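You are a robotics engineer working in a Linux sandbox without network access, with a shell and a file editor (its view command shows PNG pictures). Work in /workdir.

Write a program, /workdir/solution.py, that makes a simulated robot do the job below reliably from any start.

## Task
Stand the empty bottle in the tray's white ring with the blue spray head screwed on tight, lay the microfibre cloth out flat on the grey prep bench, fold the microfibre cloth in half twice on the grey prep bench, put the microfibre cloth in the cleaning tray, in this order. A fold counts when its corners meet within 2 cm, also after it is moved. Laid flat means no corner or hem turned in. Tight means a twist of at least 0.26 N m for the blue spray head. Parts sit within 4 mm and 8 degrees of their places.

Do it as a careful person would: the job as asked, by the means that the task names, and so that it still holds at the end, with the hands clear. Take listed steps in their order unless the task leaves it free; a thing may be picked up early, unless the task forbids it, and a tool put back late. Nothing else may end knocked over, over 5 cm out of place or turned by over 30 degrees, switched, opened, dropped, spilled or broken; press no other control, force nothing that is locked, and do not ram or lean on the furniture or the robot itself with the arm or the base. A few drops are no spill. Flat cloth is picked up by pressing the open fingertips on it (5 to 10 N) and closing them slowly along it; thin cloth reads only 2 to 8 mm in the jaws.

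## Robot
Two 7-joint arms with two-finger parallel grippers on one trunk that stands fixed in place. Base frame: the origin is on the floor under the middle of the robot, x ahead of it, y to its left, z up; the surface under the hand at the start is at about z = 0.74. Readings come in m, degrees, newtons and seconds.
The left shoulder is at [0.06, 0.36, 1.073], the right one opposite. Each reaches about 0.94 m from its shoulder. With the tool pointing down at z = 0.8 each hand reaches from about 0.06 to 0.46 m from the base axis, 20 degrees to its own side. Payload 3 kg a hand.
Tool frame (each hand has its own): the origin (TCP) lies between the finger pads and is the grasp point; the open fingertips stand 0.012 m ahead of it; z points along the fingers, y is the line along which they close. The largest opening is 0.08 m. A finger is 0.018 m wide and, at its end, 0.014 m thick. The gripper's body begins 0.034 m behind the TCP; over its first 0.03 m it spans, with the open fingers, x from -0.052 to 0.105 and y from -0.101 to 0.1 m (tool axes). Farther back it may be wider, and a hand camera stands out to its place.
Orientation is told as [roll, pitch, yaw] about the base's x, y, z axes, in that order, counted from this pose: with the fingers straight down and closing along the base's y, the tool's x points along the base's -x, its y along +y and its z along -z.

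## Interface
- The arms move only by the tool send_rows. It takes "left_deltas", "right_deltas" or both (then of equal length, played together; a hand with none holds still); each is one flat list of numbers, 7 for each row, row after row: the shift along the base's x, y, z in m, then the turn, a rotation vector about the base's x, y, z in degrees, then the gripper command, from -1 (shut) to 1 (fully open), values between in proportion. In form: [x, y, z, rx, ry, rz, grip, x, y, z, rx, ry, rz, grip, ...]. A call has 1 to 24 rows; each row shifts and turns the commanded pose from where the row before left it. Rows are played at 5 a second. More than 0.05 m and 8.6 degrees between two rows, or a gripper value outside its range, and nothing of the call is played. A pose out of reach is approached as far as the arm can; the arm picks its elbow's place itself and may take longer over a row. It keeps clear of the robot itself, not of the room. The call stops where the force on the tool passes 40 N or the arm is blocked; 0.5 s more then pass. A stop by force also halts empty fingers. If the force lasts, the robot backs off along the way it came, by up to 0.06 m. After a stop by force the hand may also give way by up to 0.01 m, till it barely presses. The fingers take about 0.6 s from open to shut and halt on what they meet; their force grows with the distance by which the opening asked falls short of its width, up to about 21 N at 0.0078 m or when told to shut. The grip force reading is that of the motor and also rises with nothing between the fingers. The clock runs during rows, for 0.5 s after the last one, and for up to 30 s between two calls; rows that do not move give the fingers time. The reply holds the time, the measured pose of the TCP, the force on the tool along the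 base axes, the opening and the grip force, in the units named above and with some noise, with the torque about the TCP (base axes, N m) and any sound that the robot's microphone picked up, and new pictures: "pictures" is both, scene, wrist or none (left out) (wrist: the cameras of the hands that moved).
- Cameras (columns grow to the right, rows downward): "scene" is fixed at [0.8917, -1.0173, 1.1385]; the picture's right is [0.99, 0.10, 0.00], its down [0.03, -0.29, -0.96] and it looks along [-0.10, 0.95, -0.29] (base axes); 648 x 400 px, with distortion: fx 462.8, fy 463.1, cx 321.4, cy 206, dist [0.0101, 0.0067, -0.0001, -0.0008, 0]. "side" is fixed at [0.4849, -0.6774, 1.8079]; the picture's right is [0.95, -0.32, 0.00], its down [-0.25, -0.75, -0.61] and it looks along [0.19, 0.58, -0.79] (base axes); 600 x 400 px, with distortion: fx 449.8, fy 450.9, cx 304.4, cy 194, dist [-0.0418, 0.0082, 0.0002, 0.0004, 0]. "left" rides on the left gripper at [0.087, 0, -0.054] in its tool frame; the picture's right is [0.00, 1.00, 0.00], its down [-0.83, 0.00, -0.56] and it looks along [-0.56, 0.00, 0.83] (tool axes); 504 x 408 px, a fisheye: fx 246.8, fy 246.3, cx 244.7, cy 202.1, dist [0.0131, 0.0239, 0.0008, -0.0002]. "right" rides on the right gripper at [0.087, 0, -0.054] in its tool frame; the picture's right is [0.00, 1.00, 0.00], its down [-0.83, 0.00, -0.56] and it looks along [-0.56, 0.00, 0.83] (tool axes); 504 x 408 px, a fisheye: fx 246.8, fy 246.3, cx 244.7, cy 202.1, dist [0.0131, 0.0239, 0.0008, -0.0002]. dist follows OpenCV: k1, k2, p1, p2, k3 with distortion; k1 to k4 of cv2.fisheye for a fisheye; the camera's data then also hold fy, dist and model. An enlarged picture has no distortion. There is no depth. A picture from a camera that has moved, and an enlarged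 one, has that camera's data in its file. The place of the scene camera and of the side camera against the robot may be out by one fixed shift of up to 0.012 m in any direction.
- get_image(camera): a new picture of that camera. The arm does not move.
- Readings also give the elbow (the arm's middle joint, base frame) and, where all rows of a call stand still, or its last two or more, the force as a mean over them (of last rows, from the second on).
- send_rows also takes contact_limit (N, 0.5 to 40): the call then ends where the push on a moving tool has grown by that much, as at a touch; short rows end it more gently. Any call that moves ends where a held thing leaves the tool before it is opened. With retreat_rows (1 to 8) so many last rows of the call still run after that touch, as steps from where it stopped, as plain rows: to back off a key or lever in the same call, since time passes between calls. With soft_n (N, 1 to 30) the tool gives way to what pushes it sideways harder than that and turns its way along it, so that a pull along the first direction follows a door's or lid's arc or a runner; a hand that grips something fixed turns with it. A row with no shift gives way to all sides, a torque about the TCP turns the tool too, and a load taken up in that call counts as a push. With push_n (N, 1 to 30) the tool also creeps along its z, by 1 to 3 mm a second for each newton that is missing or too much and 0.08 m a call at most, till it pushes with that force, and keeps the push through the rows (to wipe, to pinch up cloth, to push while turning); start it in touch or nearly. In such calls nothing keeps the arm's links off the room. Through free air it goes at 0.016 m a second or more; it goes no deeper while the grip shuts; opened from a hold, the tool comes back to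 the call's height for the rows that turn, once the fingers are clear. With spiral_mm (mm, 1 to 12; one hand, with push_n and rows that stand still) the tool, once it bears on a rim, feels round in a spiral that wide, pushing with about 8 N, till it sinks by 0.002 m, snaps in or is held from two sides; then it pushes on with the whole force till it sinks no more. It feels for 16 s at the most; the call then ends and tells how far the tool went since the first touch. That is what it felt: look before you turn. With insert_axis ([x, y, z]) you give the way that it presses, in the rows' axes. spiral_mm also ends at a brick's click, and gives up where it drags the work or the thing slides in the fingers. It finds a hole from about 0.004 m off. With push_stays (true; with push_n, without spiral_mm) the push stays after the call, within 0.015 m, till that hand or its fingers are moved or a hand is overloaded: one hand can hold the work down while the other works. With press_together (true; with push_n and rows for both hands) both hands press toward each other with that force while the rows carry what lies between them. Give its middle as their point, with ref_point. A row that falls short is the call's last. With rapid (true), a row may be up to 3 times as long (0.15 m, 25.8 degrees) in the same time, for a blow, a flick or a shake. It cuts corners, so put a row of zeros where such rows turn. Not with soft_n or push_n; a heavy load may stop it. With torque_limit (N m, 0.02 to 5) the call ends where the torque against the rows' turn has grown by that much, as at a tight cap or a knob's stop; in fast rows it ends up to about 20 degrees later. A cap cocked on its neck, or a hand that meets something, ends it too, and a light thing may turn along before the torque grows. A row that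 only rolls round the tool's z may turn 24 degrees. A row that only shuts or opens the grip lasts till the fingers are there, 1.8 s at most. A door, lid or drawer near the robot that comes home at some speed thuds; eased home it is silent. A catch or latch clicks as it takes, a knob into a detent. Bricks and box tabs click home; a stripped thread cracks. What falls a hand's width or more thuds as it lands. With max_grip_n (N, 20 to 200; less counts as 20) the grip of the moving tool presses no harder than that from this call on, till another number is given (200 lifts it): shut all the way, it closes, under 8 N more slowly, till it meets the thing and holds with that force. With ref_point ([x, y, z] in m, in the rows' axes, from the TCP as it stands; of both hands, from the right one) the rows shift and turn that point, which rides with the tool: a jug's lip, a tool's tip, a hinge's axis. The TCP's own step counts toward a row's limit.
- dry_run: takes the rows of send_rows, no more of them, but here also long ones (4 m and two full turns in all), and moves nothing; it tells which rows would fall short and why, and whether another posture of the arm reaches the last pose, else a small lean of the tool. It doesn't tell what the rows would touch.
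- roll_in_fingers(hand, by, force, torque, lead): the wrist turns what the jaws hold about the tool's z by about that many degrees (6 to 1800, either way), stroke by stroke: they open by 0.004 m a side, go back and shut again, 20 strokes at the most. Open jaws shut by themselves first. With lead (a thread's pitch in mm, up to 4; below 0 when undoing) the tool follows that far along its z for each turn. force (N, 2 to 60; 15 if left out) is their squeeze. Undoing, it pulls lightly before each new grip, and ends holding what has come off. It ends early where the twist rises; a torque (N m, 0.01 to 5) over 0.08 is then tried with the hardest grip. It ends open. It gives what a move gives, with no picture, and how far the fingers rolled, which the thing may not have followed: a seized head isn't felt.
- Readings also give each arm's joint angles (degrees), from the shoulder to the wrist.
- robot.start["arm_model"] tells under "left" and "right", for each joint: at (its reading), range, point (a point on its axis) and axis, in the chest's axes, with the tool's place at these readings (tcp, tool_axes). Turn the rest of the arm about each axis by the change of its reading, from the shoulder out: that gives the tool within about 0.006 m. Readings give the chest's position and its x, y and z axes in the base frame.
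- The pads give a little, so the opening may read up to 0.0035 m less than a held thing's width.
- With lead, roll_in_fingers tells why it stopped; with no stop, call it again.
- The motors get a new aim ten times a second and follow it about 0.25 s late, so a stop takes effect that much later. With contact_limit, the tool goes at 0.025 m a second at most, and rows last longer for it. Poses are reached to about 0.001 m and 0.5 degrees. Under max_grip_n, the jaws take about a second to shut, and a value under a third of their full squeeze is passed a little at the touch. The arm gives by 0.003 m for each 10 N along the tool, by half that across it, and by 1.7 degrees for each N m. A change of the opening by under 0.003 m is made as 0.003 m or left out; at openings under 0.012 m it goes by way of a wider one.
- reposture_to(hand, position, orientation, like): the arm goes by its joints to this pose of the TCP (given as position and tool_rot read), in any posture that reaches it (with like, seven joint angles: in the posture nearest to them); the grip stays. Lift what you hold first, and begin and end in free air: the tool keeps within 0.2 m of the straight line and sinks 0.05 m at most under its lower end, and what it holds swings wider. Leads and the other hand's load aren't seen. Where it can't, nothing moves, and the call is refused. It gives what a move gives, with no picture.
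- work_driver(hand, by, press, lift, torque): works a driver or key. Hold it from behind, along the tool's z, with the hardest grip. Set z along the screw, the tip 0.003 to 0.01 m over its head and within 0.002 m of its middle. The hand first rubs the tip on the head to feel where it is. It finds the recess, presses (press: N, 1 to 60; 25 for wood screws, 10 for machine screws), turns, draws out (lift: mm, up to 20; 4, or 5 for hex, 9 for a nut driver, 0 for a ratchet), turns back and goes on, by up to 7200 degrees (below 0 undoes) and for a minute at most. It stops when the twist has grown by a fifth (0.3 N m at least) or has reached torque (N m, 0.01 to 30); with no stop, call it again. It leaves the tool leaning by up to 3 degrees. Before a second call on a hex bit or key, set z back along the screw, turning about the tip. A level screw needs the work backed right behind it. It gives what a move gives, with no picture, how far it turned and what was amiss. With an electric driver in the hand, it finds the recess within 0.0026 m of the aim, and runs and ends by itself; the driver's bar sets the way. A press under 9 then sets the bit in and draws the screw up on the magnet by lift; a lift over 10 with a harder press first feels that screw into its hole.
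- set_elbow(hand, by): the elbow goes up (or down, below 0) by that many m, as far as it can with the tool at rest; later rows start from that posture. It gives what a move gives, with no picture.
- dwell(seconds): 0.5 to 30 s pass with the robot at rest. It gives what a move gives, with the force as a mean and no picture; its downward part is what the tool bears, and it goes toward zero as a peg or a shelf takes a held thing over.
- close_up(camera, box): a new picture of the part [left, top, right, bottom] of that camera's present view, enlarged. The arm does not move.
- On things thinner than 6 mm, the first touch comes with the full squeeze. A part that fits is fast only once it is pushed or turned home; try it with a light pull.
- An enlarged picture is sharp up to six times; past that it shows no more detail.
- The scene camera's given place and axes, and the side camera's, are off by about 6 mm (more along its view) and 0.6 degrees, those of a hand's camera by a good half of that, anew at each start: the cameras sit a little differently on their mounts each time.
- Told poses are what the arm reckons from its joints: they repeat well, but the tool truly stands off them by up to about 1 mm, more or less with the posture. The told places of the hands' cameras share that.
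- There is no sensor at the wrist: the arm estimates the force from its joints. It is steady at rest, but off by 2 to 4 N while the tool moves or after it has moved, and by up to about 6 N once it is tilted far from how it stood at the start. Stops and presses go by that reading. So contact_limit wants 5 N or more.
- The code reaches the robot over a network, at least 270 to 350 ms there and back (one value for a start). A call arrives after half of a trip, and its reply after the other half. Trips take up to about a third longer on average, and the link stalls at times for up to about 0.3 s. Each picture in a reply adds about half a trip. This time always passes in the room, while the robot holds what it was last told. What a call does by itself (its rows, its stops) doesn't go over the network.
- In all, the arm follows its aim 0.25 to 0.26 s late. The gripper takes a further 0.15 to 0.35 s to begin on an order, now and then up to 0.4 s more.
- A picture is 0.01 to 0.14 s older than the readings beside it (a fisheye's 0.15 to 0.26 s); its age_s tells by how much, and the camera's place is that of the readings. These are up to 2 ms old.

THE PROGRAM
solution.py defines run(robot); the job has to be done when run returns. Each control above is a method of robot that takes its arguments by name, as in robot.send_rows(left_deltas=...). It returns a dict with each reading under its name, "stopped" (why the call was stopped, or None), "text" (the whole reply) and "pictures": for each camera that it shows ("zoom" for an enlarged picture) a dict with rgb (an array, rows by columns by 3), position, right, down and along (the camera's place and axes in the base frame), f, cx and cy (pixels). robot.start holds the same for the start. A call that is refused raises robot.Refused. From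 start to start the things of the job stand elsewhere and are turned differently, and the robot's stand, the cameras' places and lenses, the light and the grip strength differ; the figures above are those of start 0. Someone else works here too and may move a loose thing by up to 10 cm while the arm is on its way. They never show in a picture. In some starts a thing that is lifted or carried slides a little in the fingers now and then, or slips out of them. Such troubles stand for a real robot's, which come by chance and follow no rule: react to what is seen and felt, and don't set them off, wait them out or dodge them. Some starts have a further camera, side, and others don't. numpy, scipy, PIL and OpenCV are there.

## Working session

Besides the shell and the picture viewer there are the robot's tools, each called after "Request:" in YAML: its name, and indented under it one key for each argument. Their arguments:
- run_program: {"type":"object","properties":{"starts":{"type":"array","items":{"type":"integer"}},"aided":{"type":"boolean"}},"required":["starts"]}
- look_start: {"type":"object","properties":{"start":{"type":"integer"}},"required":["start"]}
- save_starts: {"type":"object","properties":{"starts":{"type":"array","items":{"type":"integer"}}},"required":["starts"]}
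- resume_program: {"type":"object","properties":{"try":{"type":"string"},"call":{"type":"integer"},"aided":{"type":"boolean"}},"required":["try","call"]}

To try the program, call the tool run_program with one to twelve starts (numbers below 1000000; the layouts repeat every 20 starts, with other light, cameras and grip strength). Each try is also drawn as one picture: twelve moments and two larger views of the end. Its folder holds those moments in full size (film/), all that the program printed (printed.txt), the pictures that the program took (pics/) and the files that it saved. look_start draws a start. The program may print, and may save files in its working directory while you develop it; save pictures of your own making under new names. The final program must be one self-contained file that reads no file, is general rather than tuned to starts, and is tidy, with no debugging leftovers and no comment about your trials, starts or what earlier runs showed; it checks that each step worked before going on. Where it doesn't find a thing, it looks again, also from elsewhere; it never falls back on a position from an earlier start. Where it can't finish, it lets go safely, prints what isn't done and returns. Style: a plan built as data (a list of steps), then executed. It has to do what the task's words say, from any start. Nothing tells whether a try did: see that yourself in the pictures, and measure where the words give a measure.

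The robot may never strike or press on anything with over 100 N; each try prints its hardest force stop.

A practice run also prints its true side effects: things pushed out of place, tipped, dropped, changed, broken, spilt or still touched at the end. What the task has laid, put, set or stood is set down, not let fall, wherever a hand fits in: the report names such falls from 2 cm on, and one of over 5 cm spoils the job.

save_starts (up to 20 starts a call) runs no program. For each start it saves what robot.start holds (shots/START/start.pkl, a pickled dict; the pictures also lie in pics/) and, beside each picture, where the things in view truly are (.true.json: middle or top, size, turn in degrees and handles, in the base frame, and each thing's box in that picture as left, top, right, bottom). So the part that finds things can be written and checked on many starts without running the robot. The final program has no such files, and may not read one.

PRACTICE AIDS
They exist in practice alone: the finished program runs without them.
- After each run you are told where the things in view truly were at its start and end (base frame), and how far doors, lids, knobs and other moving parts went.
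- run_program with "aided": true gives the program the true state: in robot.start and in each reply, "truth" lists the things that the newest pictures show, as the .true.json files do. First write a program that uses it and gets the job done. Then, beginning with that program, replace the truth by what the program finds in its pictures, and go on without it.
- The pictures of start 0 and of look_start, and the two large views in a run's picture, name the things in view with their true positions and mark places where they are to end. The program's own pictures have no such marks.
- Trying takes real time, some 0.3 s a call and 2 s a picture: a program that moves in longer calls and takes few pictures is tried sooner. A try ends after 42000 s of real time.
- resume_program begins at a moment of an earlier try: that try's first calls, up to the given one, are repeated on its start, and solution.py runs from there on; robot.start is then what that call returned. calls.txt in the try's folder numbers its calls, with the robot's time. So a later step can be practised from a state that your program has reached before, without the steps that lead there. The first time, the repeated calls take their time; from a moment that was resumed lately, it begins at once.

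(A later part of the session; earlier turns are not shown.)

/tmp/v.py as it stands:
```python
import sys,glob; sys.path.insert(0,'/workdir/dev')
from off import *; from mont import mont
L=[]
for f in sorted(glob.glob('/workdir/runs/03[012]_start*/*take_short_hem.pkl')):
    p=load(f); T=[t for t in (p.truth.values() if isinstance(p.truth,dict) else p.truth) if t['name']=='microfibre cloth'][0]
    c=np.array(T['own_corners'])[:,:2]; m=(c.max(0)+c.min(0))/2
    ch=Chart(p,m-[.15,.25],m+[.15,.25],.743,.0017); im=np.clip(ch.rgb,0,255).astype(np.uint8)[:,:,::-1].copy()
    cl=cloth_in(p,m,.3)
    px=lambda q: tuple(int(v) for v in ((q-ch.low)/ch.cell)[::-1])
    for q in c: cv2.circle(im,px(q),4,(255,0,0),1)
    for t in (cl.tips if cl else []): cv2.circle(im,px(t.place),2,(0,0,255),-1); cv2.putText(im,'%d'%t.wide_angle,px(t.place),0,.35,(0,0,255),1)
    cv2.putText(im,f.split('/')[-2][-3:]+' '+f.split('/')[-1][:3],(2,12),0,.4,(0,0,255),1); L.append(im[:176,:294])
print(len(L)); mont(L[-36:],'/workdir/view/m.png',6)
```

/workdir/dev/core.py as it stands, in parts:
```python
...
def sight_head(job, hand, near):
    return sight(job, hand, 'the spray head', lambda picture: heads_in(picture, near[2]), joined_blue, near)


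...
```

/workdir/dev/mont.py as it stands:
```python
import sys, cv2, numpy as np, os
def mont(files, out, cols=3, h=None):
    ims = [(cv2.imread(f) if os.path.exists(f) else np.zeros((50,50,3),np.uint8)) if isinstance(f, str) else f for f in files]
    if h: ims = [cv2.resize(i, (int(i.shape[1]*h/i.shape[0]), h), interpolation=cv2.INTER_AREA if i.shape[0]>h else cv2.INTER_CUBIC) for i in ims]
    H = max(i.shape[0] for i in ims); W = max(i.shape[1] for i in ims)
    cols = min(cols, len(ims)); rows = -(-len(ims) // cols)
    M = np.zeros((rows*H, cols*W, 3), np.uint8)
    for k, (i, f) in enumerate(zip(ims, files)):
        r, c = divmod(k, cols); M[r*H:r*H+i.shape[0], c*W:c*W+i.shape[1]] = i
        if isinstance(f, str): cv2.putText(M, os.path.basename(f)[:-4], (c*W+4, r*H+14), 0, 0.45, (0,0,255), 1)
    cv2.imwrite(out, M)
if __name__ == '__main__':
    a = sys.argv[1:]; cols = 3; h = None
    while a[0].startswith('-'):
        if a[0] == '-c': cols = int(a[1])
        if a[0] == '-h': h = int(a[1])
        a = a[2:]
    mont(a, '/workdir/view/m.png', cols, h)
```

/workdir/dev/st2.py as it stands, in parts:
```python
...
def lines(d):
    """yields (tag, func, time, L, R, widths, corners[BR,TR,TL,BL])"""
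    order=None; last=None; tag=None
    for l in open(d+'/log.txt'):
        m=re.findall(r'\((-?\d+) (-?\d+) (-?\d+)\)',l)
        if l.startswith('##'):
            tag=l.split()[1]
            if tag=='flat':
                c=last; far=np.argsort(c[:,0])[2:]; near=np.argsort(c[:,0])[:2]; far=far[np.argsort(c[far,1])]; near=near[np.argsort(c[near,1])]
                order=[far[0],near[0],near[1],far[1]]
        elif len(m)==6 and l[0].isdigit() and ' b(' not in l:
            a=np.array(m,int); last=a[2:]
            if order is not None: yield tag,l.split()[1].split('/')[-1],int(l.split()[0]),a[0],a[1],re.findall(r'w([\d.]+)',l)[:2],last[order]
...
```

```bash
cd /workdir && cat dev/hook.py dev/v.py dev/x3.py dev/drop.py dev/build.py; ls runs | tail -30
```

```text
# ================= development logging
import os, pickle, sys, traceback
_S = int(os.getcwd().split('start')[-1]) if 'start' in os.getcwd() else 0
_truth = {}; _n = [0]; _job = [None]
def _log(*a):
    with open('log.txt', 'a') as f: print(*a, file=f)
def _mm(v): return '(' + ' '.join('%d' % round(x * 1000) for x in v) + ')'
def _state(b):
    for t in b.readings.get('truth') or []: _truth[t['name']] = t
    r = b.readings; out = []
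    for h in HANDS: out.append('%s%s y%d w%.1f' % (h[0].upper(), _mm(b.place(h)), yaw_of(h, b.place(h), b.frame(h)), b.width(h) * 1000))
    if 'bottle' not in b.posts:
        out.append('T%.2f/%.2f' % (r['left_torque'][2], r['right_torque'][2]))
        for k, n in (('b', 'empty spray bottle'), ('h', 'blue spray head')):
            if n in _truth: t = _truth[n]; out.append('%s%s y%d t%d' % (k, _mm(t['centre']), t['yaw'], t['tilt']))
    elif 'microfibre cloth' in _truth:
        t = _truth['microfibre cloth']; out.append(' '.join(_mm(np.array(c) - [0, 0, .74]) for c in t['own_corners']) + ' %s top%d' % (t['lies_open'], t['top_z'] * 1000 - 740))
    return ' '.join(out)
def _who():
    return '/'.join([f.name for f in traceback.extract_stack() if f.filename == __file__ and not f.name.startswith(('_', '<')) and f.name not in ('run', 'move_both', 'sight', 'travel')][-2:])
_move, _picture, _init = Body.move, Body.picture, Job.__init__
def _jinit(self, robot): _init(self, robot); _job[0] = self
def _mv(self, *a, **k):
    try: return _move(self, *a, **k)
    finally:
        r = self.readings
        ex = [l[:160] for l in r['text'].split('\n') if not l.startswith(('time', 'left_', 'right_', 'left j', 'right j', 'chest', 'taken'))]
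        _log('%.0f' % r['time'], _who(), _state(self), *ex)
def _pic(self, camera, box=None):
    p = _picture(self, camera, box); r = self.readings; _n[0] += 1; name = '%03d_%s' % (_n[0], _who().split('/')[-1]); st = _state(self)
    pickle.dump({'pic': r['pictures'][camera if box is None else 'zoom'], 'truth': list(_truth.values()), 'cam': camera, 'mount': self.mounts[camera].error if camera in self.mounts else None,
                 'read': {k: v for k, v in r.items() if k not in ('pictures', 'arm_model')}}, open(name + '.pkl', 'wb'))
    cv2.imwrite(name + '.jpg', r['pictures'][camera if box is None else 'zoom']['rgb'][:, :, ::-1])
    if box is None: _log('%.0f' % r['time'], 'PIC', name, camera)
    return p
Body.move, Body.picture, Job.__init__ = _mv, _pic, _jinit
def _wrap(name, show):
    f = globals()[name]
    def _g(*a, **k):
        v = f(*a, **k); _log('   >', name, show(v)); return v
    globals()[name] = _g
_wrap('fit_pose', lambda v: '%s %s %.2f' % (np.round(v[0][:3] * 1000, 1), np.round(v[0][3:], 1), v[1] * 1000)) if 0 else None
_wrap('see_head', lambda v: '%s %s' % (np.round(v[:3] * 1000, 1), np.round(v[3:], 1)))
_wrap('head_in_hand', lambda v: '%s %s' % (np.round(v[:3] * 1000, 1), np.round(v[3:], 1)))
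_wrap('see_bottle', lambda v: np.round(v * 1000, 1)); _wrap('fit_ring', lambda v: np.round(v * 1000, 1)); _wrap('corner_in', _mm); _wrap('cinch', lambda v: '%.2f' % v)
_wrap('see_cloth', lambda c: 'd%.0f b%.0f s%.2f gaps%s corners %s' % (c.depth * 1000, c.breadth * 1000, c.spread, _mm(np.linalg.norm(c.corners - c.box, axis=1)), ' '.join(map(_mm, c.corners))))
def _gaps():
    c = np.array(_truth['microfibre cloth']['own_corners']); D = c[:, None] - c[None]
    return np.linalg.norm(D[..., :2], axis=-1) * 1000, np.linalg.norm(D, axis=-1) * 1000
def _step(s):
    def _do(job):
        _log('==', s.what)
        try: s.do(job)
        except Exception as e: _log('!!', repr(e)); raise
        t = job.body.readings['time']
        if 'microfibre cloth' in _truth:
            h, d = _gaps()
            if s.do is lay_flat: print('flat t%d open %s' % (t, _truth['microfibre cloth']['lies_open']))
            if s.do is fold_once: print('fold1', np.sort(h, 1)[:, 1].round().astype(int)[[0, 2]], np.sort(d, 1)[:, 1].max().round())
            if s.do in (fold_again, stow_cloth): print(s.do.__name__, 't%d xy %d 3d %d' % (t, h.max(), d.max()))
    _do.__name__ = s.do.__name__
    return _do
_dos = {s.do: _step(s) for s in PLAN}
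PLAN[:] = [s._replace(do=_dos[s.do], again_from=_dos[s.again_from]) for s in PLAN]

_CAP, _CYCLES = 800, 3
MOST_REFOLDS = 0
def _variant(n):
    global FIRST_FOLD, SECOND_FOLD
    v = ((_S + n) % 2,)
    SECOND_FOLD = SECOND_FOLD._replace(short=[-0.003, -0.007][v[0]])
    return v

# ================= parallel experiment
def _rel(job, tag):
    _state(job.body); c = np.array(_truth['microfibre cloth']['own_corners']); c[:, 2] -= .74
    h, d = _gaps(); away, across = job.cloth.away, job.cloth.across
    if away[0] < 0.7: away, across = np.array([1., 0]), np.array([0, 1.])
    R = np.array([[*away, 0], [*across, 0], [0, 0, 1]]); c = c[_order[0]] @ R.T
    if tag.startswith('f1'): s = ' '.join(_mm([*(c[a] - c[b])[:2], c[a][2], c[b][2]]) for a, b in ((1, 0), (3, 2)))
    else: s = 'z%d ' % round(c[0][2] * 1000) + ' '.join(_mm([*(c[a] - c[0])[:2], c[a][2]]) for a in (1, 3, 2)) + ' xy %d 3d %d' % (h.max(), d.max())
    _log('##', tag, 't%d' % job.body.readings['time'], s, 'top%d' % (_truth['microfibre cloth']['top_z'] * 1000 - 740), 'd%.0f b%.0f a%.0f' % (job.cloth.depth * 1000, job.cloth.breadth * 1000, bearing(job.cloth.away)), 'est', *_est); _est.clear()
_order = [None]; _cycle = [0]
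def _note_order(job):
    _state(job.body); c = np.array(_truth['microfibre cloth']['own_corners'])[:, :2]
    _order[0] = [int(np.argmin(np.linalg.norm(c - job.cloth.corners[k], axis=1))) for k in (3, 1, 2, 0)]   # far right, near right, far left, near left
def _around(i, before, tag, after=lambda job: 0):
    s = PLAN[i]
    def _do(job):
        before(job)
        try: s.do(job)
        except Exception: _rel(job, tag + ' FAILED'); raise
        _rel(job, tag); after(job)
    PLAN[i] = s._replace(do=_do)
def _b1(job):
    v = _variant(_cycle[0]); _cycle[0] += 1
    _note_order(job); _log('## flat t%d' % job.body.readings['time'], _truth['microfibre cloth']['lies_open'], v)
_slide = slide_beside_tray
def slide_beside_tray(job):
    _slide(job); _rel(job, 'slid')
_gap0 = corner_gap; _est = []
def corner_gap(*a):
    g = _gap0(*a); _est.append('%.0f' % (g * 1000)); return g
_i = len(PLAN) - 4
_around(_i, _b1, 'f1'); _around(_i + 1, lambda job: 0, 'f2'); _around(_i + 2, lambda job: 0, 'tray')
PLAN[-1:-1] = PLAN[_i - 1:-1] * (_CYCLES - 1)
_mv0 = Body.move
class _Late(BaseException): pass
def _mv1(self, *a, **k):
    if self.readings['time'] > _CAP: raise _Late
    return _mv0(self, *a, **k)
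Body.move = _mv1
_run = run
def run(robot):
    try: _run(robot)
    except _Late: print('time cap')

# ================= forced drop (development only)
_set0 = set_head_on_neck; _dropped = [False]
def _drop(job):
    if _dropped[0]: return _set0(job)
    _dropped[0] = True; body = job.body
    take_head(job, 'right'); note_stand(job); frame = pointing_down(body.yaw('right'))
    f = [0.0, 0.15, 0.3, 0.5, 0.7, 0.85][_S % 6]
    mid = job.stand + f * (job.bottle - job.stand)
    body.move(right=[To(at(job.stand, job.head[2] + 0.02), frame, step=0.01), To(at(job.stand, TUBE_CLEAR)), To(at(mid, TUBE_CLEAR))] +
              [To(at(job.bottle, TUBE_CLEAR), opening=0.03, step=0.03 if f < 0.2 else 0.012), wait(4)], step=0.03, may_stop=True)
    raise Trouble('dropped on purpose')
PLAN[3] = PLAN[3]._replace(do=_drop)
import sys, glob
parts=[open(f).read() for f in sorted(glob.glob('/workdir/src/[a-z]_*.py'))]
open('/workdir/dev/core.py','w').write(''.join(parts))
if len(sys.argv)>1:
    open('/workdir/solution.py','w').write(''.join(parts)+''.join(open(f).read() for f in sys.argv[1:] if f!='clean'))
037_start177
038_start177
039_start177
040_start177
041_start177
042_start175
043_start175
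044_start170
045_start170
046_start180
046_start181
046_start182
046_start183
046_start184
046_start185
046_start186
046_start187
046_start188
046_start189
046_start190
046_start191
047_start192
047_start193
047_start194
047_start195
047_start196
047_start197
047_start198
047_start199
047_start200
```

```bash
cd /workdir && grep -H '^##' runs/046_start*/log.txt | sed 's/runs\/046_//; s/\/log.txt//' | cut -c1-220 | head -120
```

```text
start180:## flat t291 1.0 (0,)
start180:## f1 t324 (-11 -14 18 5) (10 -15 20 7) top24 d171 b274 a0 est 17 18
start180:## f2 t350 z2 (-8 -15 6) (0 -7 11) (-11 -3 16) xy 17 3d 18 top49 d173 b139 a1 est 12
start180:## slid t366 z2 (-8 -14 6) (0 -7 11) (-10 -2 16) xy 16 3d 17 top44 d173 b140 a-2 est
start180:## tray t391 z6 (-11 -8 11) (-2 -2 15) (-6 10 17) xy 18 3d 19 top50 d177 b145 a-11 est 20
start180:## flat t665 0.99 (1,)
start180:## f1 t701 (-21 -14 11 2) (14 -6 18 10) top21 d174 b268 a1 est 26 19
start180:## f2 t731 z2 (-23 -13 6) (3 -11 9) (-20 -9 13) xy 26 3d 26 top44 d180 b139 a3 est 22
start180:## slid t748 z2 (-22 -13 5) (4 -11 8) (-18 -8 13) xy 25 3d 26 top38 d180 b138 a-4 est
start180:## tray t773 z6 (-21 -11 11) (2 -6 13) (-8 2 17) xy 23 3d 24 top42 d187 b143 a-1 est 11
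start181:## flat t431 1.0 (1,)
start181:## f1 t481 (-13 -26 4 9) (19 -21 14 8) top19 d174 b276 a-1 est 29 29
start181:## f2 t514 z5 (-16 -25 2) (-3 -5 11) (-19 -10 15) xy 29 3d 29 top42 d174 b145 a-1 est 30
start181:## slid t530 z4 (-16 -26 2) (-2 -5 9) (-18 -10 14) xy 30 3d 30 top34 d175 b146 a-3 est
start181:## tray t555 z9 (-18 -21 6) (-3 0 14) (-21 -3 18) xy 27 3d 27 top41 d181 b151 a-3 est 27
start181:## flat t750 0.99 (0,)
start181:## f1 t784 (-8 -13 15 3) (9 -12 19 11) top19 d171 b272 a4 est 16 15
start183:## flat t497 1.0 (1,)
start183:## f1 t533 (-11 -22 6 12) (2 -22 19 12) top25 d167 b275 a0 est 25 27
start183:## f2 t564 z4 (-13 -21 2) (-4 -4 8) (-10 -9 11) xy 24 3d 24 top38 d174 b140 a1 est 24
start183:## slid t580 z4 (-13 -21 2) (-4 -4 8) (-9 -9 10) xy 24 3d 24 top34 d175 b141 a-4 est
start183:## tray t606 z8 (-11 -20 6) (-2 -9 12) (-15 -10 16) xy 23 3d 23 top39 d177 b146 a-2 est 15
start185:## flat t577 1.0 (1,)
start185:## f1 t612 (-5 -9 20 2) (17 -12 9 7) top22 d170 b269 a1 est 12 20
start185:## f2 t638 z2 (-1 -8 7) (1 -12 16) (-14 -4 15) xy 17 3d 19 top45 d172 b140 a1 est 10
start185:## slid t657 z2 (0 -9 7) (1 -13 15) (-14 -5 15) xy 16 3d 19 top40 d172 b140 a-4 est
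start185:## tray t684 z6 (-2 -8 10) (-2 -12 19) (-15 -1 18) xy 17 3d 19 top45 d180 b149 a-6 est 18
start186:## flat t404 0.99 (0,)
start186:## f1 t437 (-11 -15 21 10) (2 -17 20 9) top21 d167 b272 a-1 est 21 13
start186:## f2 t468 z4 (-6 -17 11) (-1 -8 12) (-8 -6 15) xy 18 3d 19 top38 d175 b138 a0 est 13
start186:## slid t486 z4 (-6 -16 11) (-2 -8 11) (-8 -6 15) xy 17 3d 18 top33 d175 b139 a-4 est
start186:## tray t511 z7 (-7 -11 15) (-1 -1 14) (-3 3 18) xy 14 3d 14 top36 d178 b146 a3 est 16
start186:## flat t695 0.99 (1,)
start186:## f1 t731 (-11 -20 16 2) (24 -18 15 11) top19 d177 b275 a3 est 23 31
start186:## f2 t762 z2 (-9 -21 7) (-1 -12 14) (-24 -12 14) xy 26 3d 29 top42 d176 b139 a3 est 12
start186:## slid t780 z2 (-8 -19 7) (0 -11 13) (-23 -10 14) xy 24 3d 27 top39 d176 b140 a-3 est
start187:## flat t305 1.0 (1,)
start187:## f1 t339 (-5 -9 6 7) (10 -14 17 6) top22 d171 b268 a-9 est 10 17
start187:## f2 t369 z2 (-7 -9 2) (-2 -17 13) (-11 -8 18) xy 17 3d 20 top44 d176 b143 a-8 est 8
start187:## slid t385 z2 (-7 -9 2) (-1 -18 12) (-10 -8 17) xy 18 3d 20 top39 d176 b143 a-3 est
start187:## tray t414 z6 (-7 -10 6) (-3 -16 17) (-6 0 19) xy 16 3d 19 top43 d179 b149 a-4 est 16
start188:## flat t386 0.99 (0,)
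start188:## f1 FAILED t402 (-331 -6 11 7) (-318 -13 5 3) top16 d336 b256 a1 est
start188:## flat t421 0.99 (1,)
start188:## f1 t457 (-17 -19 7 6) (13 -18 14 2) top22 d174 b271 a2 est 26 24
start188:## f2 t490 z2 (-17 -18 3) (2 -17 10) (-13 -13 17) xy 24 3d 24 top49 d175 b140 a1 est 14
start188:## slid t509 z2 (-18 -18 3) (1 -17 10) (-13 -13 17) xy 25 3d 25 top42 d175 b141 a-3 est
start188:## tray t543 z6 (-21 -13 9) (-4 -12 14) (-10 -3 22) xy 25 3d 25 top47 d184 b147 a-8 est 10
start189:## flat t277 0.99 (1,)
start189:## f1 t315 (-3 -15 8 2) (7 -15 19 5) top22 d170 b268 a-4 est 6 17
start189:## f2 t343 z2 (-3 -14 6) (1 -16 9) (-10 -4 24) xy 16 3d 24 top45 d172 b144 a-5 est 16
start189:## slid t361 z2 (-3 -14 5) (1 -16 9) (-10 -5 23) xy 16 3d 23 top39 d172 b144 a-5 est
start189:## tray t385 z6 (2 -7 9) (2 -9 13) (-5 4 24) xy 14 3d 19 top41 d181 b140 a0 est 16
start189:## flat t748 1.0 (0,)
start189:## f1 t787 (-7 -9 12 2) (-7 -6 7 5) top19 d169 b268 a2 est 11 8
start190:## flat t319 1.0 (0,)
start190:## f1 t354 (-10 -13 6 6) (9 -16 16 4) top25 d171 b270 a2 est 17 18
start190:## f2 t382 z2 (-12 -15 2) (-3 -11 14) (-11 -10 21) xy 18 3d 24 top44 d173 b138 a2 est 7
start190:## slid t399 z2 (-12 -14 2) (-4 -10 13) (-12 -9 20) xy 18 3d 23 top42 d173 b139 a-2 est
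start190:## tray t427 z6 (-12 -14 6) (-7 -12 16) (-14 -3 22) xy 18 3d 21 top44 d181 b149 a-7 est 18
start190:## flat t592 1.0 (1,)
start190:## f1 t624 (-6 -14 14 9) (-2 -8 20 2) top20 d169 b270 a4 est 15 7
start190:## f2 t657 z3 (-5 -12 6) (-2 -12 9) (-10 3 21) xy 16 3d 21 top41 d169 b141 a5 est 12
start190:## slid t674 z3 (-5 -12 6) (-1 -12 8) (-9 2 20) xy 16 3d 20 top37 d170 b140 a-3 est
start190:## tray t700 z7 (-6 -9 9) (-4 -9 12) (-5 4 22) xy 13 3d 18 top38 d181 b146 a0 est 12
start191:## flat t317 0.99 (1,)
start191:## f1 t387 (-11 -14 6 7) (10 -15 11 4) top24 d172 b272 a2 est 19 20
start191:## f2 t414 z4 (-13 -16 2) (-5 -13 16) (-14 -10 19) xy 20 3d 22 top46 d173 b138 a4 est 8
start191:## slid t431 z4 (-14 -17 2) (-5 -13 16) (-14 -10 19) xy 22 3d 22 top42 d173 b137 a0 est
start191:## tray t457 z8 (-13 -13 8) (-7 -12 17) (-11 -2 21) xy 18 3d 18 top46 d182 b145 a-5 est 14
```

```bash
cd /workdir && ls -lt dev | head -60; grep -il 'iron\|smooth\|crease' dev/* src/* 2>/dev/null; ls; cat NOTES* 2>/dev/null | head -50
```

```text
total 236
-rw-r--r-- 1 agent agent 91157 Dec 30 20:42 core.py
-rw-r--r-- 1 agent agent   962 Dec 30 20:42 drop_end.py
-rw-r--r-- 1 agent agent   721 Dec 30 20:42 drop.py
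-rw-r--r-- 1 agent agent   199 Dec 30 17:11 v.py
drwxr-xr-x 2 agent agent  4096 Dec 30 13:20 q
-rw-r--r-- 1 agent agent  2647 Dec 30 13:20 res2.py
-rw-r--r-- 1 agent agent  2229 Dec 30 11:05 x3.py
-rw-r--r-- 1 agent agent   780 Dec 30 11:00 cg.py
-rw-r--r-- 1 agent agent  1333 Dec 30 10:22 st2.py
-rw-r--r-- 1 agent agent   497 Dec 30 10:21 zs.py
-rw-r--r-- 1 agent agent  1395 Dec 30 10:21 opt.py
-rw-r--r-- 1 agent agent  5295 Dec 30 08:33 fake.py
-rw-r--r-- 1 agent agent  4247 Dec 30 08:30 hook.py
-rw-r--r-- 1 agent agent   578 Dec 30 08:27 moved.py
-rw-r--r-- 1 agent agent   783 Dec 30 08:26 stage.py
-rw-r--r-- 1 agent agent  1071 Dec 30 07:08 mock.py
-rw-r--r-- 1 agent agent  1482 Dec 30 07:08 fast.py
-rw-r--r-- 1 agent agent  2400 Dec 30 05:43 x2.py
-rw-r--r-- 1 agent agent  3225 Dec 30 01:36 x1.py
-rw-r--r-- 1 agent agent  1957 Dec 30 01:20 resume.py
-rw-r--r-- 1 agent agent   310 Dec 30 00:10 r_fold.py
-rw-r--r-- 1 agent agent   414 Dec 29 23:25 rep.py
-rw-r--r-- 1 agent agent   415 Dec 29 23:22 ed.py
-rw-r--r-- 1 agent agent   452 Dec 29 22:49 off.py
-rw-r--r-- 1 agent agent   288 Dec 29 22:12 build.py
-rw-r--r-- 1 agent agent   819 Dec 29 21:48 v2.py
-rw-r--r-- 1 agent agent     1 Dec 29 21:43 counter
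drwxr-xr-x 2 agent agent  4096 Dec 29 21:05 __pycache__
-rw-r--r-- 1 agent agent  7744 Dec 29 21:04 rig2.py
-rw-r--r-- 1 agent agent  1030 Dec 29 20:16 mont.py
-rw-r--r-- 1 agent agent   570 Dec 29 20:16 lg.py
-rw-r--r-- 1 agent agent  7810 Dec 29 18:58 base.py
-rw-r--r-- 1 agent agent  1093 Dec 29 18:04 kin.py
dev/core.py
src/a_geom.py
__pycache__
dev
pics
runs
shots
solution.py
src
start0
view
```

```bash
cd /workdir && cat dev/x1.py dev/x2.py dev/res2.py dev/v2.py; grep -n -i 'iron\|smooth\|crease' dev/core.py | head; ls runs | sed 's/_start.*//' | sort | uniq -c | tr '\n' ' '
```

```text
# ================= parallel experiment
def _rel(job, tag):
    _state(job.body); c = np.array(_truth['microfibre cloth']['own_corners']); c[:, 2] -= .74
    h, d = _gaps(); away, across = job.cloth.away, job.cloth.across
    R = np.array([[*away, 0], [*across, 0], [0, 0, 1]]); c = c[_order[0]] @ R.T
    if tag.startswith('f1'): s = ' '.join(_mm([*(c[a] - c[b])[:2], c[a][2], c[b][2]]) for a, b in ((1, 0), (3, 2)))
    else: s = 'z%d ' % round(c[0][2] * 1000) + ' '.join(_mm([*(c[a] - c[0])[:2], c[a][2]]) for a in (1, 3, 2)) + ' xy %d 3d %d' % (h.max(), d.max())
    _log('##', tag, s, 'top%d' % (_truth['microfibre cloth']['top_z'] * 1000 - 740), 'd%.0f b%.0f' % (job.cloth.depth * 1000, job.cloth.breadth * 1000))
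_order = [None]
def _note_order(job):
    _state(job.body); c = np.array(_truth['microfibre cloth']['own_corners'])[:, :2]
    _order[0] = [int(np.argmin(np.linalg.norm(c - job.cloth.corners[k], axis=1))) for k in (3, 1, 2, 0)]   # far right, near right, far left, near left
def _side(job):
    where = job.cloth.middle
    p = job.body.picture('scene'); job.body.picture('scene', p.box_round(p.pixels(np.array([at(where + d, BENCH) for d in ([.09, .05], [-.09, -.05])]))))
_V1 = [(0.04, Pinch(0.032, 0.05, 0.757, 6, 0)), (0.045, Pinch(0.008, 0.04, 0.757, 6, 3)), (0.055, Pinch(0.013, 0.044, 0.757, 6, 3)), (0.016, Pinch(0.034, 0.05, 0.757, 6, 0))]
_V2 = [(0.065, Pinch(0.015, 0.05, 0.759, 8, 5)), (0.045, Pinch(0.010, 0.044, 0.759, 8, 5)), (0.08, Pinch(0.010, 0.044, 0.759, 8, 5))]
_cycle = [0]
def _f1(job):
    global FOLD_AT, FOLD_PINCH
    _cycle[0] += 1; k = (_S + _cycle[0]) % 4; FOLD_AT, FOLD_PINCH = _V1[k]; _note_order(job)
    _log('## flat t%d' % job.body.readings['time'], _truth['microfibre cloth']['lies_open'])
    try: fold_once(job)
    finally: _rel(job, 'f1 v%d' % k)
    if (_S // 4 + _cycle[0]) % 2:
        c = job.cloth
        pat(job, 'left', [c.box[0] + c.away * 0.016 - c.across * s for s in (0.02, 0.073, 0.127, 0.18, 0.234)], nearest_turn(bearing(c.away), 0, 180), 0.757, clear=0.03)
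        see_cloth(job, c.middle, 0.3); _rel(job, 'f1 patted')
def _f2(job):
    global REFOLD_AT, EDGE_PINCH
    k = (_S + _cycle[0]) % 3; REFOLD_AT, EDGE_PINCH = _V2[k]
    try: fold_again(job)
    finally: _rel(job, 'f2 v%d' % k)
    _side(job); c = job.cloth; yaw = nearest_turn(bearing(c.across), -90, 180)
    pat(job, 'left', [c.box[2] - c.across * 0.022 - c.away * s for s in (0.03, 0.085, 0.14)], yaw, 0.7635)
    see_cloth(job, c.middle, 0.28); _rel(job, 'f2 loop'); c = job.cloth
    pat(job, 'left', [c.box[3] + c.across * s - c.away * 0.032 for s in (0.07, 0.025)], yaw, 0.7635)
    see_cloth(job, c.middle, 0.28); _rel(job, 'f2 corn'); _side(job)
def _stow(job):
    try: stow_cloth(job)
    finally: _rel(job, 'tray')
def _lay(job): _log('== lay'); _try(lay_flat, job)
def _try(f, job):
    try: f(job)
    except Exception as e: _log('!!', repr(e)); raise
def _lay2(job): _lay(job)
def _mk(f): return lambda job: _try(f, job)
PLAN[6:10] = [Step('lay', _lay, _lay, 5), Step('f1', _mk(_f1), _lay, 2), Step('f2', _mk(_f2), _lay, 2),
              Step('lay2', _lay2, _lay2, 4), Step('f1', _mk(_f1), _lay2, 2), Step('f2', _mk(_f2), _lay2, 2), Step('stow', _mk(_stow), _lay2, 1)]

# ================= parallel experiment
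def _rel(job, tag):
    _state(job.body); c = np.array(_truth['microfibre cloth']['own_corners']); c[:, 2] -= .74
    h, d = _gaps(); away, across = job.cloth.away, job.cloth.across
    if away[0] < 0.7: away, across = np.array([1., 0]), np.array([0, 1.])
    R = np.array([[*away, 0], [*across, 0], [0, 0, 1]]); c = c[_order[0]] @ R.T
    if tag.startswith('f1'): s = ' '.join(_mm([*(c[a] - c[b])[:2], c[a][2], c[b][2]]) for a, b in ((1, 0), (3, 2)))
    else: s = 'z%d ' % round(c[0][2] * 1000) + ' '.join(_mm([*(c[a] - c[0])[:2], c[a][2]]) for a in (1, 3, 2)) + ' xy %d 3d %d' % (h.max(), d.max())
    t = _truth['cleaning tray']
    _log('##', tag, 't%d' % job.body.readings['time'], s, 'top%d' % (_truth['microfibre cloth']['top_z'] * 1000 - 740), 'd%.0f b%.0f' % (job.cloth.depth * 1000, job.cloth.breadth * 1000), 'tray%s y%d' % (_mm(t['centre'][:2]), t['yaw']))
_order = [None]
def _note_order(job):
    _state(job.body); c = np.array(_truth['microfibre cloth']['own_corners'])[:, :2]
    _order[0] = [int(np.argmin(np.linalg.norm(c - job.cloth.corners[k], axis=1))) for k in (3, 1, 2, 0)]   # far right, near right, far left, near left
def _side(job):
    where = job.cloth.middle
    p = job.body.picture('scene'); job.body.picture('scene', p.box_round(p.pixels(np.array([at(where + d, BENCH) for d in ([.09, .05], [-.09, -.05])]))))
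_pat = pat_corners
def pat_corners(job, floor):
    where = 'f2' if floor == BENCH else 'tray'
    _rel(job, where); _pat(job, floor)
    job.body.move(left=To(job.body.aim('left')[0] + 0.1 * UP)); job.body.picture('left'); _rel(job, where + ' patted')
def _around(i, before, tag):
    s = PLAN[i]
    def _do(job):
        before(job)
        try: s.do(job)
        except Exception: _rel(job, tag + ' FAILED'); raise
        if tag == 'f1': _rel(job, tag)
    PLAN[i] = s._replace(do=_do)
def _b1(job):
    _note_order(job); _log('## flat t%d' % job.body.readings['time'], _truth['microfibre cloth']['lies_open'], 'shift', FOLD_SHIFT, 'stow', STOW_HEIGHT)
_around(7, _b1, 'f1'); _around(8, lambda job: 0, 'f2'); _around(9, lambda job: 0, 'tray')
_mv0 = Body.move
class _Late(BaseException): pass
def _mv1(self, *a, **k):
    if self.readings['time'] > _CAP: raise _Late
    return _mv0(self, *a, **k)
Body.move = _mv1
_run = run
def run(robot):
    try: _run(robot)
    except _Late: print('time cap')
_CAP = 520

# ================= resumed experiments
import glob as _glob, time as _time
def _take_variant():
    lines = open('/workdir/dev/q/queue.txt').read().split('\n')
    open('/workdir/dev/q/queue.txt', 'w').write('\n'.join(lines[1:])); return lines[0]
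def _restore(robot, folder):
    job = Job(robot); b = job.body
    for f in sorted(_glob.glob(folder + '/0[0-4]*.pkl')):
        d = pickle.load(open(f, 'rb'))
        if d['mount'] is not None: b.mounts[d['cam']].error = d['mount']
        T = {t['name']: t for t in d['truth']}
    _truth.update(T); b.cameras = ['scene', 'left', 'right']
    job.stand = np.array(T['steel stand']['centre'][:2]); b.posts['stand'] = Post(job.stand, STAND_RADIUS, STAND_TOP)
    job.tray = Tray(np.array(T['cleaning tray']['centre'][:2]), heading(0), 1); job.edge = job.tray.middle[0] - 0.205; b.shelf = job.edge + SHELF_FROM_EDGE
    job.ring = job.tray.middle + [0.108, 0.04]; b.posts['bottle'] = Post(job.ring, 0.04, 0.945)
    return job
_order = [None]
def _c(job):
    _state(job.body); c = np.array(_truth['microfibre cloth']['own_corners']) - [0, 0, .74]
    if _order[0] is None:
        k = np.argsort(c[:, 1]); r, l = k[:2], k[2:]; _order[0] = [r[np.argmax(c[r, 1])], r[np.argmin(c[r, 1])], l[np.argmin(c[l, 1])], l[np.argmax(c[l, 1])]]
    return c[_order[0]]
def _rel(job, tag):
    c = _c(job); h, d = _gaps(); R = np.array([[*job.cloth.away, 0], [*job.cloth.across, 0], [0, 0, 1]]); c = c @ R.T
    print(tag, ' '.join(_mm([*(c[a] - c[0])[:2], c[a][2]]) for a in (1, 2, 3)), 'xy %d 3d %d' % (h.max(), d.max()), 'd%.0f b%.0f' % (job.cloth.depth * 1000, job.cloth.breadth * 1000))
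_close = close_on_cloth
def close_on_cloth(job, holds, pinch):
    a = _c(job); _close(job, holds, pinch); b = _c(job)
    print('w%.1f z%.1f' % (job.body.width('left') * 1000, job.body.place('left')[2] * 1000), 'moved BR', _mm((b - a)[0][:2]), 'TL', _mm((b - a)[2]), 'BL', _mm((b - a)[3]))
def _fold2(job):
    global MOST_REFOLDS, lift_left_end
    MOST_REFOLDS = 0; lift = lift_left_end
    def lift_left_end(job, hold, pinch):
        if _n[0] > 50: raise Trouble('MISS')
        r = lift(job, hold, pinch); _n[0] += 50
        if not r: raise Trouble('MISS')
        return r
    try: fold_again(job)
    finally: lift_left_end = lift
    _rel(job, 'f2')
def run(robot):
    code = _take_variant(); t0 = _time.time()
    job = _restore(robot, '/workdir/runs/034_start%d' % _S)
    job.body.picture('left'); see_cloth(job, _c(job)[:, :2].mean(0) - [0.083, 0], 0.3)
    print(code); globals()['job'] = job
    try: exec(code, globals())
    except Trouble as e: print(e)
    print('real %.0f' % (_time.time() - t0))
import cv2,sys,os,numpy as np
sys.path.insert(0,'/workdir/dev')
from mont import mont
# v2.py cols h runs(comma) names(comma) : cropped montage
L=[]; h=int(sys.argv[2])
for r in sys.argv[3].split(','):
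    for n in sys.argv[4].split(','):
        f=f'/workdir/runs/{r}/{n}.png'
        i=cv2.imread(f) if os.path.exists(f) else np.zeros((400,400,3),np.uint8); H,W=i.shape[:2]
        if n.endswith('_o') and n[:4] in('fold','tray'): i=i[70:370,70:370]
        elif n.endswith('s'): i=i[H//5:H*4//5,W//5:W*4//5]
        i=cv2.resize(i,(h,h) if abs(i.shape[1]/i.shape[0]-1)<0.3 else (int(i.shape[1]*h/i.shape[0]),h),interpolation=cv2.INTER_AREA if i.shape[0]>h else cv2.INTER_CUBIC)
        cv2.putText(i,r.replace('_start','/')+' '+n,(3,12),0,0.4,(0,0,255),1); L.append(i)
mont(L,'/workdir/view/m.png',int(sys.argv[1]))
179:    """The picture, smoothed a little and balanced so that its greyish parts are neutral."""
      1 002       1 003       1 004       1 005       1 006       1 007       1 008       6 009       8 010       8 011      10 012       1 013       1 014       1 015       1 016       1 017       1 018       1 019       1 020       1 021       1 022       7 023       4 024       6 025       4 026       1 027       1 028       1 029      12 030      12 031      12 032      12 033      12 034       1 035       1 036       1 037       1 038       1 039       1 040       1 041       1 042       1 043       1 044       1 045      12 046       9 047 
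```

```bash
cd /workdir && cat dev/drop_end.py dev/off.py dev/mont.py dev/kin.py; ls runs/047_start192; for s in 192 193 194 195 196 197 198 199 200; do tail -1 runs/047_start$s/log.txt >/dev/null; grep -v PIC runs/047_start$s/log.txt | tail -1 | cut -c1-200; done
```

```text
_find0 = PLAN[1].do
class _End(BaseException): pass
def _find(job):
    if not _dropped[0]: return _find0(job)
    body = job.body
    with suppress(Trouble): search(job, 'x', lambda pictures: [1])
    t = _truth['blue spray head']; g = _truth['new spray trigger']['centre']
    print('head', t['centre'], t['yaw'], t['tilt'], 'trigger', g, 'stand', job.stand.round(3), 'bottle', _truth['empty spray bottle']['centre'])
    if t['centre'][2] < 0.83 and t['centre'][2] > 0.7:
        head = at(g, 0.755)
        for turn, z in ((-100, 1.0), (100, 0.96), (0, 0.98)):
            with suppress(Trouble):
                travel_alone(job, right=leaning('right', at(head, z), middle_yaw('right', head) + turn)); sight_head(job, 'right', head)
    raise _End
PLAN[:] = [s._replace(do=_find if s.do is _find0 else s.do, again_from=_find if s.again_from is _find0 else s.again_from) for s in PLAN]
_run1 = run
def run(robot):
    try: _run1(robot)
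    except _End: pass
import sys; sys.path.insert(0,'/workdir/src'); sys.path.insert(0,'/workdir/dev')
from core import *
import pickle, glob, os
from mont import mont
np.set_printoptions(suppress=True, linewidth=200)
def load(f,cam=None,P=Picture):
    d=pickle.load(open(f,'rb')); p=P(cam or d['cam'],d['pic']); p.truth={t['name']:t for t in d['truth'] or []}; p.read=d['read']
    if d.get('mount') is not None: p.remount(d['mount'])
    return p
ST=(2,3,15,16,17,18,19)
import sys, cv2, numpy as np, os
def mont(files, out, cols=3, h=None):
    ims = [(cv2.imread(f) if os.path.exists(f) else np.zeros((50,50,3),np.uint8)) if isinstance(f, str) else f for f in files]
    if h: ims = [cv2.resize(i, (int(i.shape[1]*h/i.shape[0]), h), interpolation=cv2.INTER_AREA if i.shape[0]>h else cv2.INTER_CUBIC) for i in ims]
    H = max(i.shape[0] for i in ims); W = max(i.shape[1] for i in ims)
    cols = min(cols, len(ims)); rows = -(-len(ims) // cols)
    M = np.zeros((rows*H, cols*W, 3), np.uint8)
    for k, (i, f) in enumerate(zip(ims, files)):
        r, c = divmod(k, cols); M[r*H:r*H+i.shape[0], c*W:c*W+i.shape[1]] = i
        if isinstance(f, str): cv2.putText(M, os.path.basename(f)[:-4], (c*W+4, r*H+14), 0, 0.45, (0,0,255), 1)
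    cv2.imwrite(out, M)
if __name__ == '__main__':
    a = sys.argv[1:]; cols = 3; h = None
    while a[0].startswith('-'):
        if a[0] == '-c': cols = int(a[1])
        if a[0] == '-h': h = int(a[1])
        a = a[2:]
    mont(a, '/workdir/view/m.png', cols, h)
import sys; sys.path.insert(0,'/workdir/dev')
from base import *
from scipy.optimize import least_squares
M = pickle.load(open('/workdir/shots/0/start.pkl','rb'))['arm_model']
CH = np.array([0,0,1.073])
def fk(h, q):
    m = M[h]; R = np.eye(3); t = np.zeros(3); pts = []
    for i in range(7):
        p = np.array(m['point'][i]); pts.append(R @ p + t + CH)
        Ri = rv(np.array(m['axis'][i]) / np.linalg.norm(m['axis'][i]) * (q[i] - m['at'][i]))
        t = R @ (p - Ri @ p) + t; R = R @ Ri
    return R @ m['tcp'] + t + CH, R @ np.array(m['tool_axes']).T, np.array(pts)
def ik(h, p, R, q0, w=1e-3):
    lo, hi = np.array(M[h]['range']).T
    q0 = np.clip(q0, lo+1, hi-1)
    def f(q):
        a, b, _ = fk(h, q)
        return np.r_[(a - p) * 1000, Rot.from_matrix(b @ R.T).as_rotvec(degrees=True) * 3, w * (q - q0)]
    s = least_squares(f, q0, bounds=(lo, hi))
    return s.x, np.linalg.norm(s.fun[:6])
def frame(z, x):
    z = np.array(z, float); z /= np.linalg.norm(z); x = np.array(x, float); x -= z * (x @ z); x /= np.linalg.norm(x)
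    return np.stack([x, np.cross(z, x), z], 1)
001_search.jpg
001_search.pkl
002_search.jpg
002_search.pkl
003_search.jpg
003_search.pkl
004_search.jpg
004_search.pkl
005_see_tray.jpg
005_see_tray.pkl
006_sight_ring.jpg
006_sight_ring.pkl
007_sight_ring.jpg
007_sight_ring.pkl
008_sight_ring.jpg
008_sight_ring.pkl
009_sight_ring.jpg
009_sight_ring.pkl
010_sight_ring.jpg
010_sight_ring.pkl
011_sight_ring.jpg
011_sight_ring.pkl
012_search.jpg
012_search.pkl
013_search.jpg
013_search.pkl
014_search.jpg
014_search.pkl
015_search.jpg
015_search.pkl
016_sight_head.jpg
016_sight_head.pkl
017_sight_head.jpg
017_sight_head.pkl
018_sight_head.jpg
018_sight_head.pkl
019_sight_head.jpg
019_sight_head.pkl
020_sight_head.jpg
020_sight_head.pkl
021_sight_head.jpg
021_sight_head.pkl
022_see_bottle.jpg
022_see_bottle.pkl
023_see_bottle.jpg
023_see_bottle.pkl
024_see_bottle.jpg
024_see_bottle.pkl
025_see_bottle.jpg
025_see_bottle.pkl
026_see_bottle.jpg
026_see_bottle.pkl
027_see_bottle.jpg
027_see_bottle.pkl
028_sight_head.jpg
028_sight_head.pkl
029_sight_head.jpg
029_sight_head.pkl
030_search.jpg
030_search.pkl
031_search.jpg
031_search.pkl
032_search.jpg
032_search.pkl
033_search.jpg
033_search.pkl
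calls.txt
film
film.png
log.txt
pics
printed.txt
solution.py
100 travel_alone/go L(428 561 1151) y-24 w79.9 R(718 40 1144) y30 w79.9 T0.07/-0.03 b(568 62 822) y-90 t0 h(885 152 761) y117 t97 the right wrist leant on something, up to 20 N stops so far: 3 stopped
108 travel_alone/go L(431 517 1081) y-30 w80.0 R(427 52 980) y93 w80.0 T0.03/0.04 b(589 -20 822) y-98 t0 h(428 113 761) y161 t97
103 travel_alone/go L(431 565 1081) y-30 w79.9 R(428 -23 981) y87 w79.9 T-0.07/0.05 b(551 23 822) y-87 t0 h(482 -46 761) y-95 t97
104 travel_alone/go L(430 511 1081) y-29 w80.0 R(555 -106 980) y72 w80.0 T0.05/0.08 b(636 -12 822) y-104 t0 h(495 -102 759) y105 t95
108 travel_alone/go L(431 610 1080) y-30 w80.0 R(686 -61 980) y70 w80.0 T-0.14/-0.04 b(571 50 822) y-80 t0 h(631 -33 761) y-135 t97
125 travel_alone/go L(430 511 1080) y-30 w79.6 R(714 266 1000) y176 w80.0 T0.07/-0.02 b(569 -5 822) y-88 t0 h(851 336 761) y68 t97 right hand out of reach, approached as far as the arm can: row 2 (row
110 travel_alone/go L(430 563 1080) y-30 w79.8 R(673 -4 981) y75 w80.0 T-0.04/-0.05 b(560 33 822) y-98 t0 h(618 -30 761) y-83 t97
104 travel_alone/go L(432 659 1080) y-30 w79.8 R(721 54 980) y77 w80.0 T0.04/0.14 b(594 143 822) y-110 t0 h(674 18 761) y-71 t97
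114 travel_alone/go L(430 565 1080) y-30 w80.1 R(450 104 980) y95 w80.1 T-0.03/0.00 b(652 -15 822) y-90 t0 h(421 51 761) y169 t97
```

```bash
cd /workdir && python - <<'E'
import glob,sys
sys.path.insert(0,'dev')
from mont import mont
fs=[]
for s in (193,194,195,196,198,199):
    g=sorted(glob.glob(f'runs/047_start{s}/*sight_head.jpg'))[-6:]
    fs+= [g[0],g[2],g[3]]
mont(fs,'view/m.png',6,300)
E
```

```text
(no output)
```

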